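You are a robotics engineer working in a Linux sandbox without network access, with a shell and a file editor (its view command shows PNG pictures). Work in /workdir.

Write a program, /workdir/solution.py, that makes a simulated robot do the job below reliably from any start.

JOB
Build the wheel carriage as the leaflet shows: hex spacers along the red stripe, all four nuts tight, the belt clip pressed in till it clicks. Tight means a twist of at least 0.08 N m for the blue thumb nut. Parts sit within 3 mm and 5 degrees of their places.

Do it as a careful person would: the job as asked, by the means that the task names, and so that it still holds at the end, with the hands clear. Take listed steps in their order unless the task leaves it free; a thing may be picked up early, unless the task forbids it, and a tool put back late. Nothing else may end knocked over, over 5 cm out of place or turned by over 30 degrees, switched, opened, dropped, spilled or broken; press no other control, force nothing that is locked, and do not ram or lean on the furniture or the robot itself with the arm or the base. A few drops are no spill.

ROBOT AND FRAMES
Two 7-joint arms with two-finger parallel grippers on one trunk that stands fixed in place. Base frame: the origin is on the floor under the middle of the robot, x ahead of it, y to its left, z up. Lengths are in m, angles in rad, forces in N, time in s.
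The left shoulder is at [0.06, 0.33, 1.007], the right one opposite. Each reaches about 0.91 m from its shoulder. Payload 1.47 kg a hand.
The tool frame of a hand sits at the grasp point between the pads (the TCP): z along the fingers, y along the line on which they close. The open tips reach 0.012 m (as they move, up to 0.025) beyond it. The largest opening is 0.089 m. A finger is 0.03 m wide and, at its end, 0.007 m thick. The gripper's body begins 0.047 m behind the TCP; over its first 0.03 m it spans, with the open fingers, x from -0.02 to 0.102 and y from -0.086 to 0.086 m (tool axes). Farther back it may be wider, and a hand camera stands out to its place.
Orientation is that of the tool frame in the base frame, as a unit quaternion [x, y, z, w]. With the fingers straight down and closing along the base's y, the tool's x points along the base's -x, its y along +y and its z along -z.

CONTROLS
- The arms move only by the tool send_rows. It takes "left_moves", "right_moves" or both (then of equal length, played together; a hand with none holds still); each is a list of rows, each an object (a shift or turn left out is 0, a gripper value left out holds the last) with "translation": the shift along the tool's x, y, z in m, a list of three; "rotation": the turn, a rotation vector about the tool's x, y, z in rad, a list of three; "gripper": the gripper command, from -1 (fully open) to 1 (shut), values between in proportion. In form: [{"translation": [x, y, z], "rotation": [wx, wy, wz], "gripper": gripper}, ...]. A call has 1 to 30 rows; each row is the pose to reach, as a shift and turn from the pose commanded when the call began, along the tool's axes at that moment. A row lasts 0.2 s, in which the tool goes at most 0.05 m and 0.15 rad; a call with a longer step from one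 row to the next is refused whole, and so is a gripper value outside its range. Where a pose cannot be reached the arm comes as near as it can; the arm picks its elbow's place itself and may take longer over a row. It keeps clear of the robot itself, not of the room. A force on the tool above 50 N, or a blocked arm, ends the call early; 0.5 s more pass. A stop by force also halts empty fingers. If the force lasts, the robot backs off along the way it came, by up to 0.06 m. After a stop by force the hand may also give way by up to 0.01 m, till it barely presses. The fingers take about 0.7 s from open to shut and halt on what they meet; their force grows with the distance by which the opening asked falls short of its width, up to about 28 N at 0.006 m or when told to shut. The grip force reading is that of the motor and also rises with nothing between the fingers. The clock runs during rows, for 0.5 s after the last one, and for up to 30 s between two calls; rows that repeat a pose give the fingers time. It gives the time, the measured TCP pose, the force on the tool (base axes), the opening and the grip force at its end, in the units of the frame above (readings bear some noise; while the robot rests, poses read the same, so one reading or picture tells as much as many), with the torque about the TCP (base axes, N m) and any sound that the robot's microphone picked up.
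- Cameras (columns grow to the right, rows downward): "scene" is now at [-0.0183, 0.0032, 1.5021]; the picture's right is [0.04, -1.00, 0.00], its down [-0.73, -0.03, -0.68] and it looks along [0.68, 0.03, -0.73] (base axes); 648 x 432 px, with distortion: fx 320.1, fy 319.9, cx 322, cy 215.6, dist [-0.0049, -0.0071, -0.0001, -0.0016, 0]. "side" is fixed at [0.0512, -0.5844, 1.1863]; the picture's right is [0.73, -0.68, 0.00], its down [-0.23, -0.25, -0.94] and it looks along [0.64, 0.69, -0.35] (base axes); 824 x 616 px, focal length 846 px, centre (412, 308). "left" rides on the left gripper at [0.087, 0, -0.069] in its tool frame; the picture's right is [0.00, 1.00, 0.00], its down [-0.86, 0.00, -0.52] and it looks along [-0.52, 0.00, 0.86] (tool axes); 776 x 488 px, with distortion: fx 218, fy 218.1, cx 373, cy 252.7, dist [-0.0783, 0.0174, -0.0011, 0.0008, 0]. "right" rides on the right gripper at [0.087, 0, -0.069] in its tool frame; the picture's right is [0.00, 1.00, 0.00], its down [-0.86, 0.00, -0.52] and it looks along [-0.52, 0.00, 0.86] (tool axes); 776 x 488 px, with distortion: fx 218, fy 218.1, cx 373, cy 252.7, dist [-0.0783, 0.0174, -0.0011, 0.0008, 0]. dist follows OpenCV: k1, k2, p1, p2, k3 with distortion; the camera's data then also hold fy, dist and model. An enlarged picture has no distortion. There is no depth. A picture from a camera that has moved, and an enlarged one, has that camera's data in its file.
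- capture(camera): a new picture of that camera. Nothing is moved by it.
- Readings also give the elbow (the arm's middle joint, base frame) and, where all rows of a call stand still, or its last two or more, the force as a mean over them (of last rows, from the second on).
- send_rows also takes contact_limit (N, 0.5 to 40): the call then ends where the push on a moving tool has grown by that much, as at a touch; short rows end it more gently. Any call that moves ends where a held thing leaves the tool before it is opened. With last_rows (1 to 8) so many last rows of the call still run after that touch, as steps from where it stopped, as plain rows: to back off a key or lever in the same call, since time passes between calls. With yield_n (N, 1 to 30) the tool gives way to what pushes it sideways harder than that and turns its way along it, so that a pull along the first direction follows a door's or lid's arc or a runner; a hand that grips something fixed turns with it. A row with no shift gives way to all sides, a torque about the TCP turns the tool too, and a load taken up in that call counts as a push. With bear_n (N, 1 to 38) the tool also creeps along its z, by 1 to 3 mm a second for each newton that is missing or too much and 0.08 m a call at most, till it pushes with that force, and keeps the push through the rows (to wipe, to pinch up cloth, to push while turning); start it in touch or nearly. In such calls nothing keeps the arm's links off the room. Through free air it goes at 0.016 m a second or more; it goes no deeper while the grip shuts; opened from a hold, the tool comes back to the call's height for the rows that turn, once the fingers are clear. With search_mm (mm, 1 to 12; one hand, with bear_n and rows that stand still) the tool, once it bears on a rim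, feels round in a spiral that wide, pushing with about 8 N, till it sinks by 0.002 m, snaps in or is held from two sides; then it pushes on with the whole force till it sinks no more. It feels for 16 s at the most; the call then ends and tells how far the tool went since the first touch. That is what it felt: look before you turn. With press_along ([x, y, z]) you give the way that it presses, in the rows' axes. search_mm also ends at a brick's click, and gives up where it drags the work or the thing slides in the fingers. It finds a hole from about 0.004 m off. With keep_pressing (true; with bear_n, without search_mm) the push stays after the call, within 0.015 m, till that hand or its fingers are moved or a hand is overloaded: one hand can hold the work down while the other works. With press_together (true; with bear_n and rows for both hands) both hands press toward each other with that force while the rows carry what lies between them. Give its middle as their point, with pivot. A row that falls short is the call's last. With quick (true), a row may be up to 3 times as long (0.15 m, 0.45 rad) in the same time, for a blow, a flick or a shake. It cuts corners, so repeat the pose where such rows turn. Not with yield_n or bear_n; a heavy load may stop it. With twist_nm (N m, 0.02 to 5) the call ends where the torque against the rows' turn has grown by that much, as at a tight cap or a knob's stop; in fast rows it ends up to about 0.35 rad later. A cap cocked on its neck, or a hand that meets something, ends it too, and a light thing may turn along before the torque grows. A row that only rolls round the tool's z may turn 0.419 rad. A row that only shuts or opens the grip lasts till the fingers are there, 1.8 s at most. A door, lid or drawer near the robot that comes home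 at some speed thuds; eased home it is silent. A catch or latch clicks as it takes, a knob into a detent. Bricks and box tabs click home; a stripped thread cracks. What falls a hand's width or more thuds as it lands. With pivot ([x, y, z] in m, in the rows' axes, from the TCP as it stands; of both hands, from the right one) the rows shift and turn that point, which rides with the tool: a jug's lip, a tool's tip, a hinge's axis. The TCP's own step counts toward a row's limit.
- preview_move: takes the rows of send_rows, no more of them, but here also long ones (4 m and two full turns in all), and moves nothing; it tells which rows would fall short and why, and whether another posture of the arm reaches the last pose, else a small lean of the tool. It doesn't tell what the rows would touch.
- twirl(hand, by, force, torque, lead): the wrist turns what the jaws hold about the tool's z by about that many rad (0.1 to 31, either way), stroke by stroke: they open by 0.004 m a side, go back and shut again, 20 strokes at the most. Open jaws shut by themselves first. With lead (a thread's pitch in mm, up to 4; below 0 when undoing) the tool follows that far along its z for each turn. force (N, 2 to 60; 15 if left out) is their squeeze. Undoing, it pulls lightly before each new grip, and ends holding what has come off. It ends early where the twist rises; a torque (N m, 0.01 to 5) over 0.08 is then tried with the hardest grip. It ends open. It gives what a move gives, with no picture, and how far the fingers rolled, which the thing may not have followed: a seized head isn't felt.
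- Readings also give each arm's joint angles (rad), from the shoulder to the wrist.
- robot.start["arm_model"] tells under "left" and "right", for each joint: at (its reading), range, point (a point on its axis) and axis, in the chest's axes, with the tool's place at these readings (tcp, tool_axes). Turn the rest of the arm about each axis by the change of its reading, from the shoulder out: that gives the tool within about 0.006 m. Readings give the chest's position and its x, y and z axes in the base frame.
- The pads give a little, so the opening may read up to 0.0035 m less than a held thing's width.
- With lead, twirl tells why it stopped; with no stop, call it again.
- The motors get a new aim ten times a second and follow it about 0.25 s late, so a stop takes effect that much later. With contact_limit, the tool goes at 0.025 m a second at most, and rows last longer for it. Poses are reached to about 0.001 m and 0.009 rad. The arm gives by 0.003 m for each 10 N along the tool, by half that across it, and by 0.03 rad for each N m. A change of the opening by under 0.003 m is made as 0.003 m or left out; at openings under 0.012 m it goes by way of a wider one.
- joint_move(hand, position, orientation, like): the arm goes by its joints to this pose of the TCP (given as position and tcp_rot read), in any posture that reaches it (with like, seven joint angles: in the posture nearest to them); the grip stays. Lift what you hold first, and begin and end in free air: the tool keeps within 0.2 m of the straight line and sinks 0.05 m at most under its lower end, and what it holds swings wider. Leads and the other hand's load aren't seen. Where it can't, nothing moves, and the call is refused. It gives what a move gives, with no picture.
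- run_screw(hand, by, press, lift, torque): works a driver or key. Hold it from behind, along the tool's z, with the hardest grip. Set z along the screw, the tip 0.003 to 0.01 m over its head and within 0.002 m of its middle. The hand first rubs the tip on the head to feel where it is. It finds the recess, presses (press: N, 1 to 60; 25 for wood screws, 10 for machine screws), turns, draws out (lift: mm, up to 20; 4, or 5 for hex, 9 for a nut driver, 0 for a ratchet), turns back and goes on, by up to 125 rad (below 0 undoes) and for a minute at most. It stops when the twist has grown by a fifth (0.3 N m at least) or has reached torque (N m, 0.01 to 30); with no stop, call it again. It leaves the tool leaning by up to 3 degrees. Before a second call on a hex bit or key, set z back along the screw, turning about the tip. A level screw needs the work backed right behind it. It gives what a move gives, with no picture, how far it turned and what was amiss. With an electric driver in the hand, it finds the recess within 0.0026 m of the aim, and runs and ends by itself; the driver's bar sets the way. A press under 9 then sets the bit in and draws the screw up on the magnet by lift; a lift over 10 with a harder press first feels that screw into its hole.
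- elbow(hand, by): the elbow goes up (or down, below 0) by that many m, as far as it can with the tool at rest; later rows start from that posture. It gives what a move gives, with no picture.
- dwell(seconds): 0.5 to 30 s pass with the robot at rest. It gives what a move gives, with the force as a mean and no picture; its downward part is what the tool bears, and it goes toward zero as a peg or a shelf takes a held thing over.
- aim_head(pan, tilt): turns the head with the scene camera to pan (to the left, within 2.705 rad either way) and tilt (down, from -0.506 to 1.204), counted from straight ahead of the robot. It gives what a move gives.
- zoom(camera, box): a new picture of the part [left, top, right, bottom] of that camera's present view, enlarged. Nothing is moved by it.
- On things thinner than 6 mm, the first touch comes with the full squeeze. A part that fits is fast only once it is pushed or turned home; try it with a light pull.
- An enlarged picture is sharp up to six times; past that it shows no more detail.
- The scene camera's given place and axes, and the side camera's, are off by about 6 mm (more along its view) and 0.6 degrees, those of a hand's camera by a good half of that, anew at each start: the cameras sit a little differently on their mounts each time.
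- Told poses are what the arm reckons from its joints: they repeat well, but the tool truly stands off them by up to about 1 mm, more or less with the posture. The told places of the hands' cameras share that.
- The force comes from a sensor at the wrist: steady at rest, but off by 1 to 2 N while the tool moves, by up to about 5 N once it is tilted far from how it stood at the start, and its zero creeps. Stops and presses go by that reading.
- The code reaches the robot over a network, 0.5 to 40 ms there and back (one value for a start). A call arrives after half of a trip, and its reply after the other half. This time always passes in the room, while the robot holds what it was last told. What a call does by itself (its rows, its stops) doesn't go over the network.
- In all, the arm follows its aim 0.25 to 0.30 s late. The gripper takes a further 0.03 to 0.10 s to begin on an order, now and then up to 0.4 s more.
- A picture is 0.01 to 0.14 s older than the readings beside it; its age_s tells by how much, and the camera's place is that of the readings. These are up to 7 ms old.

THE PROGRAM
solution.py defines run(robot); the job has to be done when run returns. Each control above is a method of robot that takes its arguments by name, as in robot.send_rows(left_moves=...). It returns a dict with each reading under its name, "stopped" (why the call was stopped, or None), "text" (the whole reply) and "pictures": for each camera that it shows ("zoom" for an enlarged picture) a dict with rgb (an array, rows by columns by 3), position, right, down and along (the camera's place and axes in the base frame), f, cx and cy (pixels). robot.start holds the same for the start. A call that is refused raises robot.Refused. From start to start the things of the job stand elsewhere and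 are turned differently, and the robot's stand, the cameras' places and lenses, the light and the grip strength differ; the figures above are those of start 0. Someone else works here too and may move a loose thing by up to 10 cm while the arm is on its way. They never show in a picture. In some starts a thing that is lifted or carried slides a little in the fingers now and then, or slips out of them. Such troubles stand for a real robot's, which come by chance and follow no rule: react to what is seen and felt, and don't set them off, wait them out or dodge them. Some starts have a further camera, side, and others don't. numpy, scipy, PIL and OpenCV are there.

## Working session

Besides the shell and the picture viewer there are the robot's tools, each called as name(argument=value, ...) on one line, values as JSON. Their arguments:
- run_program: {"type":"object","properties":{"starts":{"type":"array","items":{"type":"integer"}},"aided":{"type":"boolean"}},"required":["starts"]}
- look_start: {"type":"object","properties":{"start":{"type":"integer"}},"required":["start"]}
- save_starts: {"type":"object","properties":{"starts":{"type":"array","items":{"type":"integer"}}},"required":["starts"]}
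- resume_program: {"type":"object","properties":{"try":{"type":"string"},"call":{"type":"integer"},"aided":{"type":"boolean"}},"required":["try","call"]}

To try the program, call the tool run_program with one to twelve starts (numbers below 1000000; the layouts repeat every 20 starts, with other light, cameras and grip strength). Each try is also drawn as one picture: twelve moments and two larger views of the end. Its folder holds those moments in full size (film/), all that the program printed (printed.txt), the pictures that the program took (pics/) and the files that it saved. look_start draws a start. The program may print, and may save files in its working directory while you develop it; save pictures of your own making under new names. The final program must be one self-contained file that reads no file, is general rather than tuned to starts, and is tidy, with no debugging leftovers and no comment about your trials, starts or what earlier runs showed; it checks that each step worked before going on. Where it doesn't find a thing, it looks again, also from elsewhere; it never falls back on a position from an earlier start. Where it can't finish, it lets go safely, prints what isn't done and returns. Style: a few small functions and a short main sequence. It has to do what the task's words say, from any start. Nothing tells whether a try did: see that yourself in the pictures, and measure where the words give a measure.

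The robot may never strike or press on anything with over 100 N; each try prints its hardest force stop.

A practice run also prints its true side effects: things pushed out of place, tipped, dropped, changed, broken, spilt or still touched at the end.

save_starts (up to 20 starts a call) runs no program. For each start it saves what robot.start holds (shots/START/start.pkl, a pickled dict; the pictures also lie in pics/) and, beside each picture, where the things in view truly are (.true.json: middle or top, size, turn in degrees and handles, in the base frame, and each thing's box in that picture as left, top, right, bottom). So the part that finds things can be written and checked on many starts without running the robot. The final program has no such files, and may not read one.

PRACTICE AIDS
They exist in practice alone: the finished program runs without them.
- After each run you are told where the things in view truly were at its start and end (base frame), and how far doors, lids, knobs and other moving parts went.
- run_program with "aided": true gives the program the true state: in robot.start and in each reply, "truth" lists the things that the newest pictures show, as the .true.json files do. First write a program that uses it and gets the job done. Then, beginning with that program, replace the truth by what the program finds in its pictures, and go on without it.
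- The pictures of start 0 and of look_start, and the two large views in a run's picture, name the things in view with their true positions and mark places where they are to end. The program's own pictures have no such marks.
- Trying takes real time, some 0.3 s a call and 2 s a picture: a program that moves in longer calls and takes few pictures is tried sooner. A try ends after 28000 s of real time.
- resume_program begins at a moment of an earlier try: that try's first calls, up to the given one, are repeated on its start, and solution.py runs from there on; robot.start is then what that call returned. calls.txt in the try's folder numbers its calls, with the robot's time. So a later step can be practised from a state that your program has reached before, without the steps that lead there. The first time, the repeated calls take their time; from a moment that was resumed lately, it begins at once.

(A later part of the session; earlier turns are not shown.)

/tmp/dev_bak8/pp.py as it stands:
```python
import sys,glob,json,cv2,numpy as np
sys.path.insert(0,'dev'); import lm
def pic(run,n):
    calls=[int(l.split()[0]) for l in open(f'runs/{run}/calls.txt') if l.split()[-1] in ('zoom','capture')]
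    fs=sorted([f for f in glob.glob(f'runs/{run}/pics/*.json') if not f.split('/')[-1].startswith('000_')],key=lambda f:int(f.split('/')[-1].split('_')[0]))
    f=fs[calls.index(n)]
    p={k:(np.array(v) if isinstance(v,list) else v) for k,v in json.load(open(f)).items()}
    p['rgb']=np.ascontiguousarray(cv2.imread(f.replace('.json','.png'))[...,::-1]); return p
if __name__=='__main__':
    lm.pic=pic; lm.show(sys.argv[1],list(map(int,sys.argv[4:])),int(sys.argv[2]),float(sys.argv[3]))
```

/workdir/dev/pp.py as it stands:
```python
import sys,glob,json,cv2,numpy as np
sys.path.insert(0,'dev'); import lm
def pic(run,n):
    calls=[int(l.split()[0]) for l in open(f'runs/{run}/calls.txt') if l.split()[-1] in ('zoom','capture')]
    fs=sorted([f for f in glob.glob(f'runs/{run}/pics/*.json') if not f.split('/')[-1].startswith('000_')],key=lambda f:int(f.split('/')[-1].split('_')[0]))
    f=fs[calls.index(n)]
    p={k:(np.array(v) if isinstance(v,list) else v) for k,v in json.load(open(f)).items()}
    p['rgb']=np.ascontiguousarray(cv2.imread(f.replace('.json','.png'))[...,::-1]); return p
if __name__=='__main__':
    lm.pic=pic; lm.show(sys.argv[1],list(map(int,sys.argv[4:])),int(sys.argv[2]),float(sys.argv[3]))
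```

```bash
cd /workdir; cmp solution.py /tmp/sol_038.py && echo same; python3 - <<'E'
import sys,glob; sys.path.insert(0,'dev')
import pp,lm,cv2
ims=[]
for d in sorted(glob.glob('runs/038_*')):
    run=d.split('/')[1]
    C=[l.split() for l in open(d+'/calls.txt')]; T=''.join(c[-1][0] for c in C)
    z=[int(c[0]) for c in C if c[-1]=='zoom']
    print(run,T[-22:])
    im=cv2.resize(pp.pic(run,z[-1])['rgb'],None,fx=.5,fy=.5,interpolation=cv2.INTER_AREA); cv2.putText(im,f'{run[9:]}/{z[-1]}',(5,20),0,0.6,(255,255,0),2); ims.append(im)
lm.put(ims,4)
ims=[]
for d in sorted(glob.glob('runs/038_*')):
    im=cv2.imread(d+'/film.png')[600:,640:][60:330,240:640,::-1].copy(); cv2.putText(im,d[-2:],(5,20),0,0.6,(255,255,0),2); ims.append(im)
lm.put(ims,4,'dev/m1.png')
E
```

```text
same
038_start64 zszzssszsszzssssszssss
038_start65 zzszzssszsszzsssszssss
038_start66 zzszzssszsszzsssszssss
038_start68 zzszzssszsszzsssssszss
038_start69 zsszzssssssszssszzssss
038_start70 zzssszsszzssssssszssss
038_start71 zzszzssszsszzsssszssss
038_start72 zzssszsszzssssssszssss
038_start73 zzssszsszzssssssszssss
038_start74 zzssszsszzssssssszssss
038_start81 zzszzssszsszzsssszssss
```

View /workdir/dev/m.png

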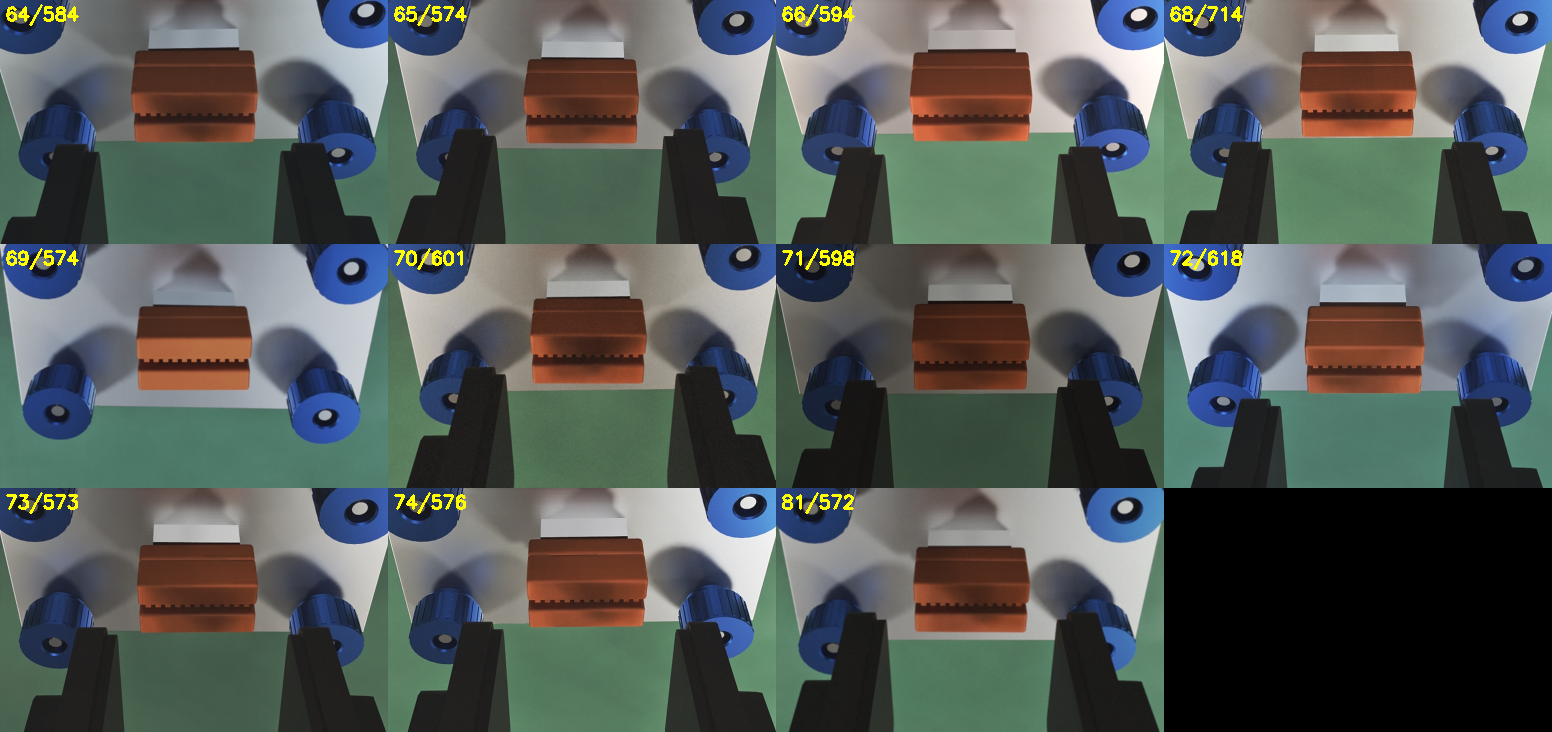

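View /workdir/dev/m1.png

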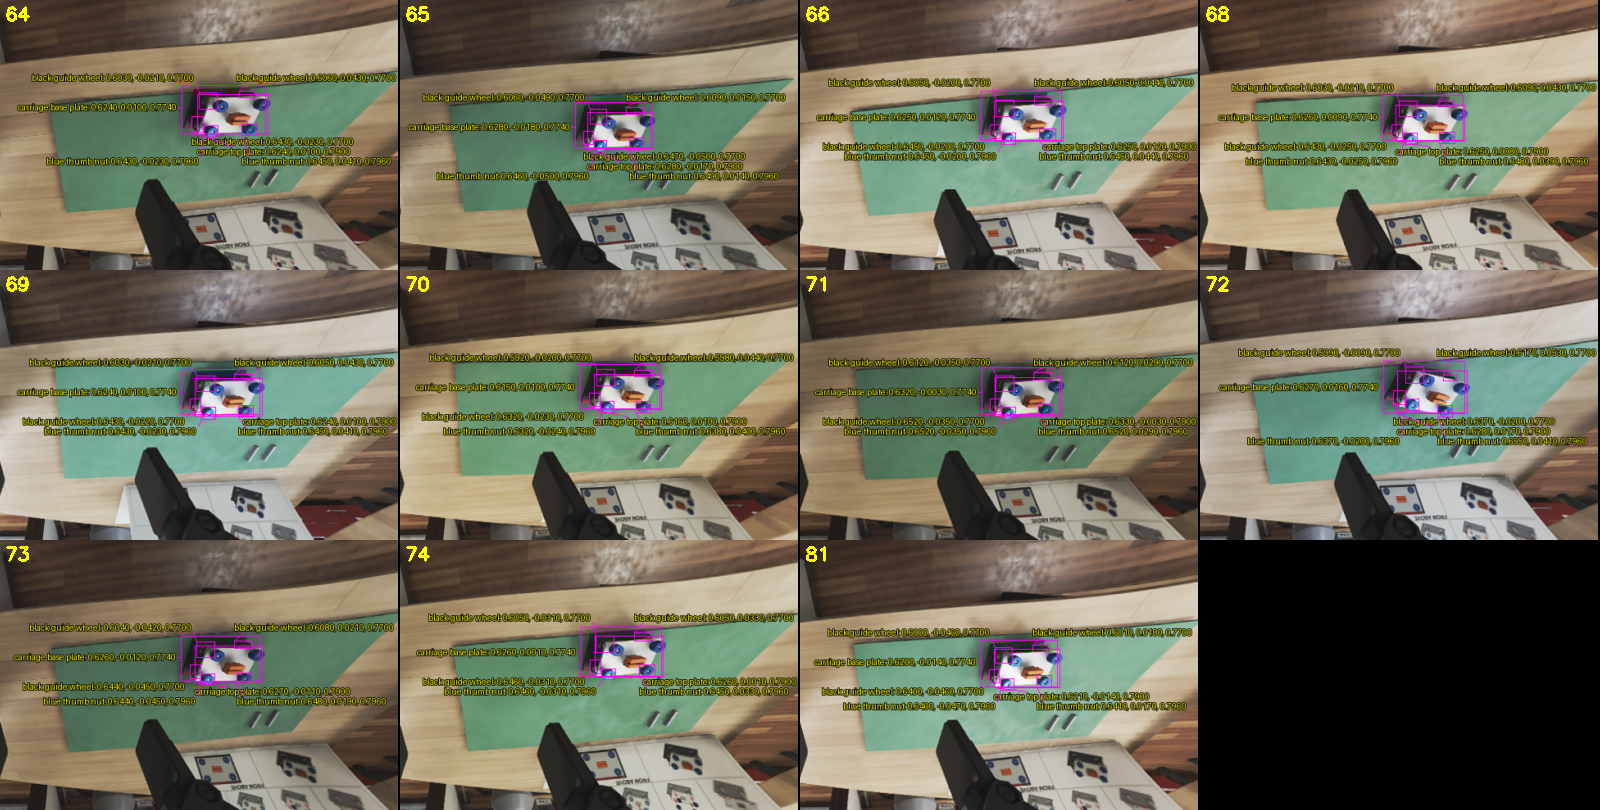

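```bash
cd /workdir; python3 - <<'E'
import sys,glob,re; sys.path.insert(0,'dev')
import pp,lm,cv2
ims=[]
def add(run,n):
    im=cv2.resize(pp.pic(run,n)['rgb'],None,fx=.45,fy=.45,interpolation=cv2.INTER_AREA); cv2.putText(im,f'{run[9:]}/{n}',(5,20),0,0.6,(255,255,0),2); ims.append(im)
for s in (64,70):
    run=f'038_start{s}'; C=[l.split() for l in open(f'runs/{run}/calls.txt')]; T=''.join(c[-1][0] for c in C)
    for m in re.finditer('(?=z(s{3,4})zssssz)',T[:330]):
        a=m.start()+1; b=a+len(m.group(1))+6; print(run,a,b); add(run,a); add(run,b)
lm.put(ims,4)
E
python3 -m py_compile solution.py && rm -rf __pycache__; cmp solution.py runs/038_start81/solution.py && echo "solution.py is the tested file"
```

```text
038_start64 233 242
038_start70 257 266
038_start70 288 297
solution.py is the tested file
```

View /workdir/dev/m.png

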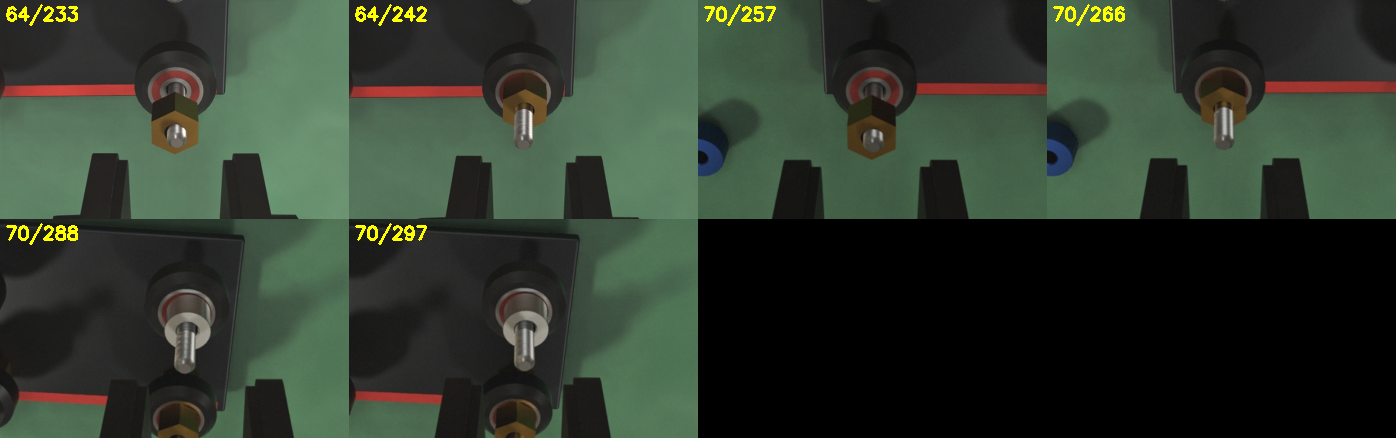

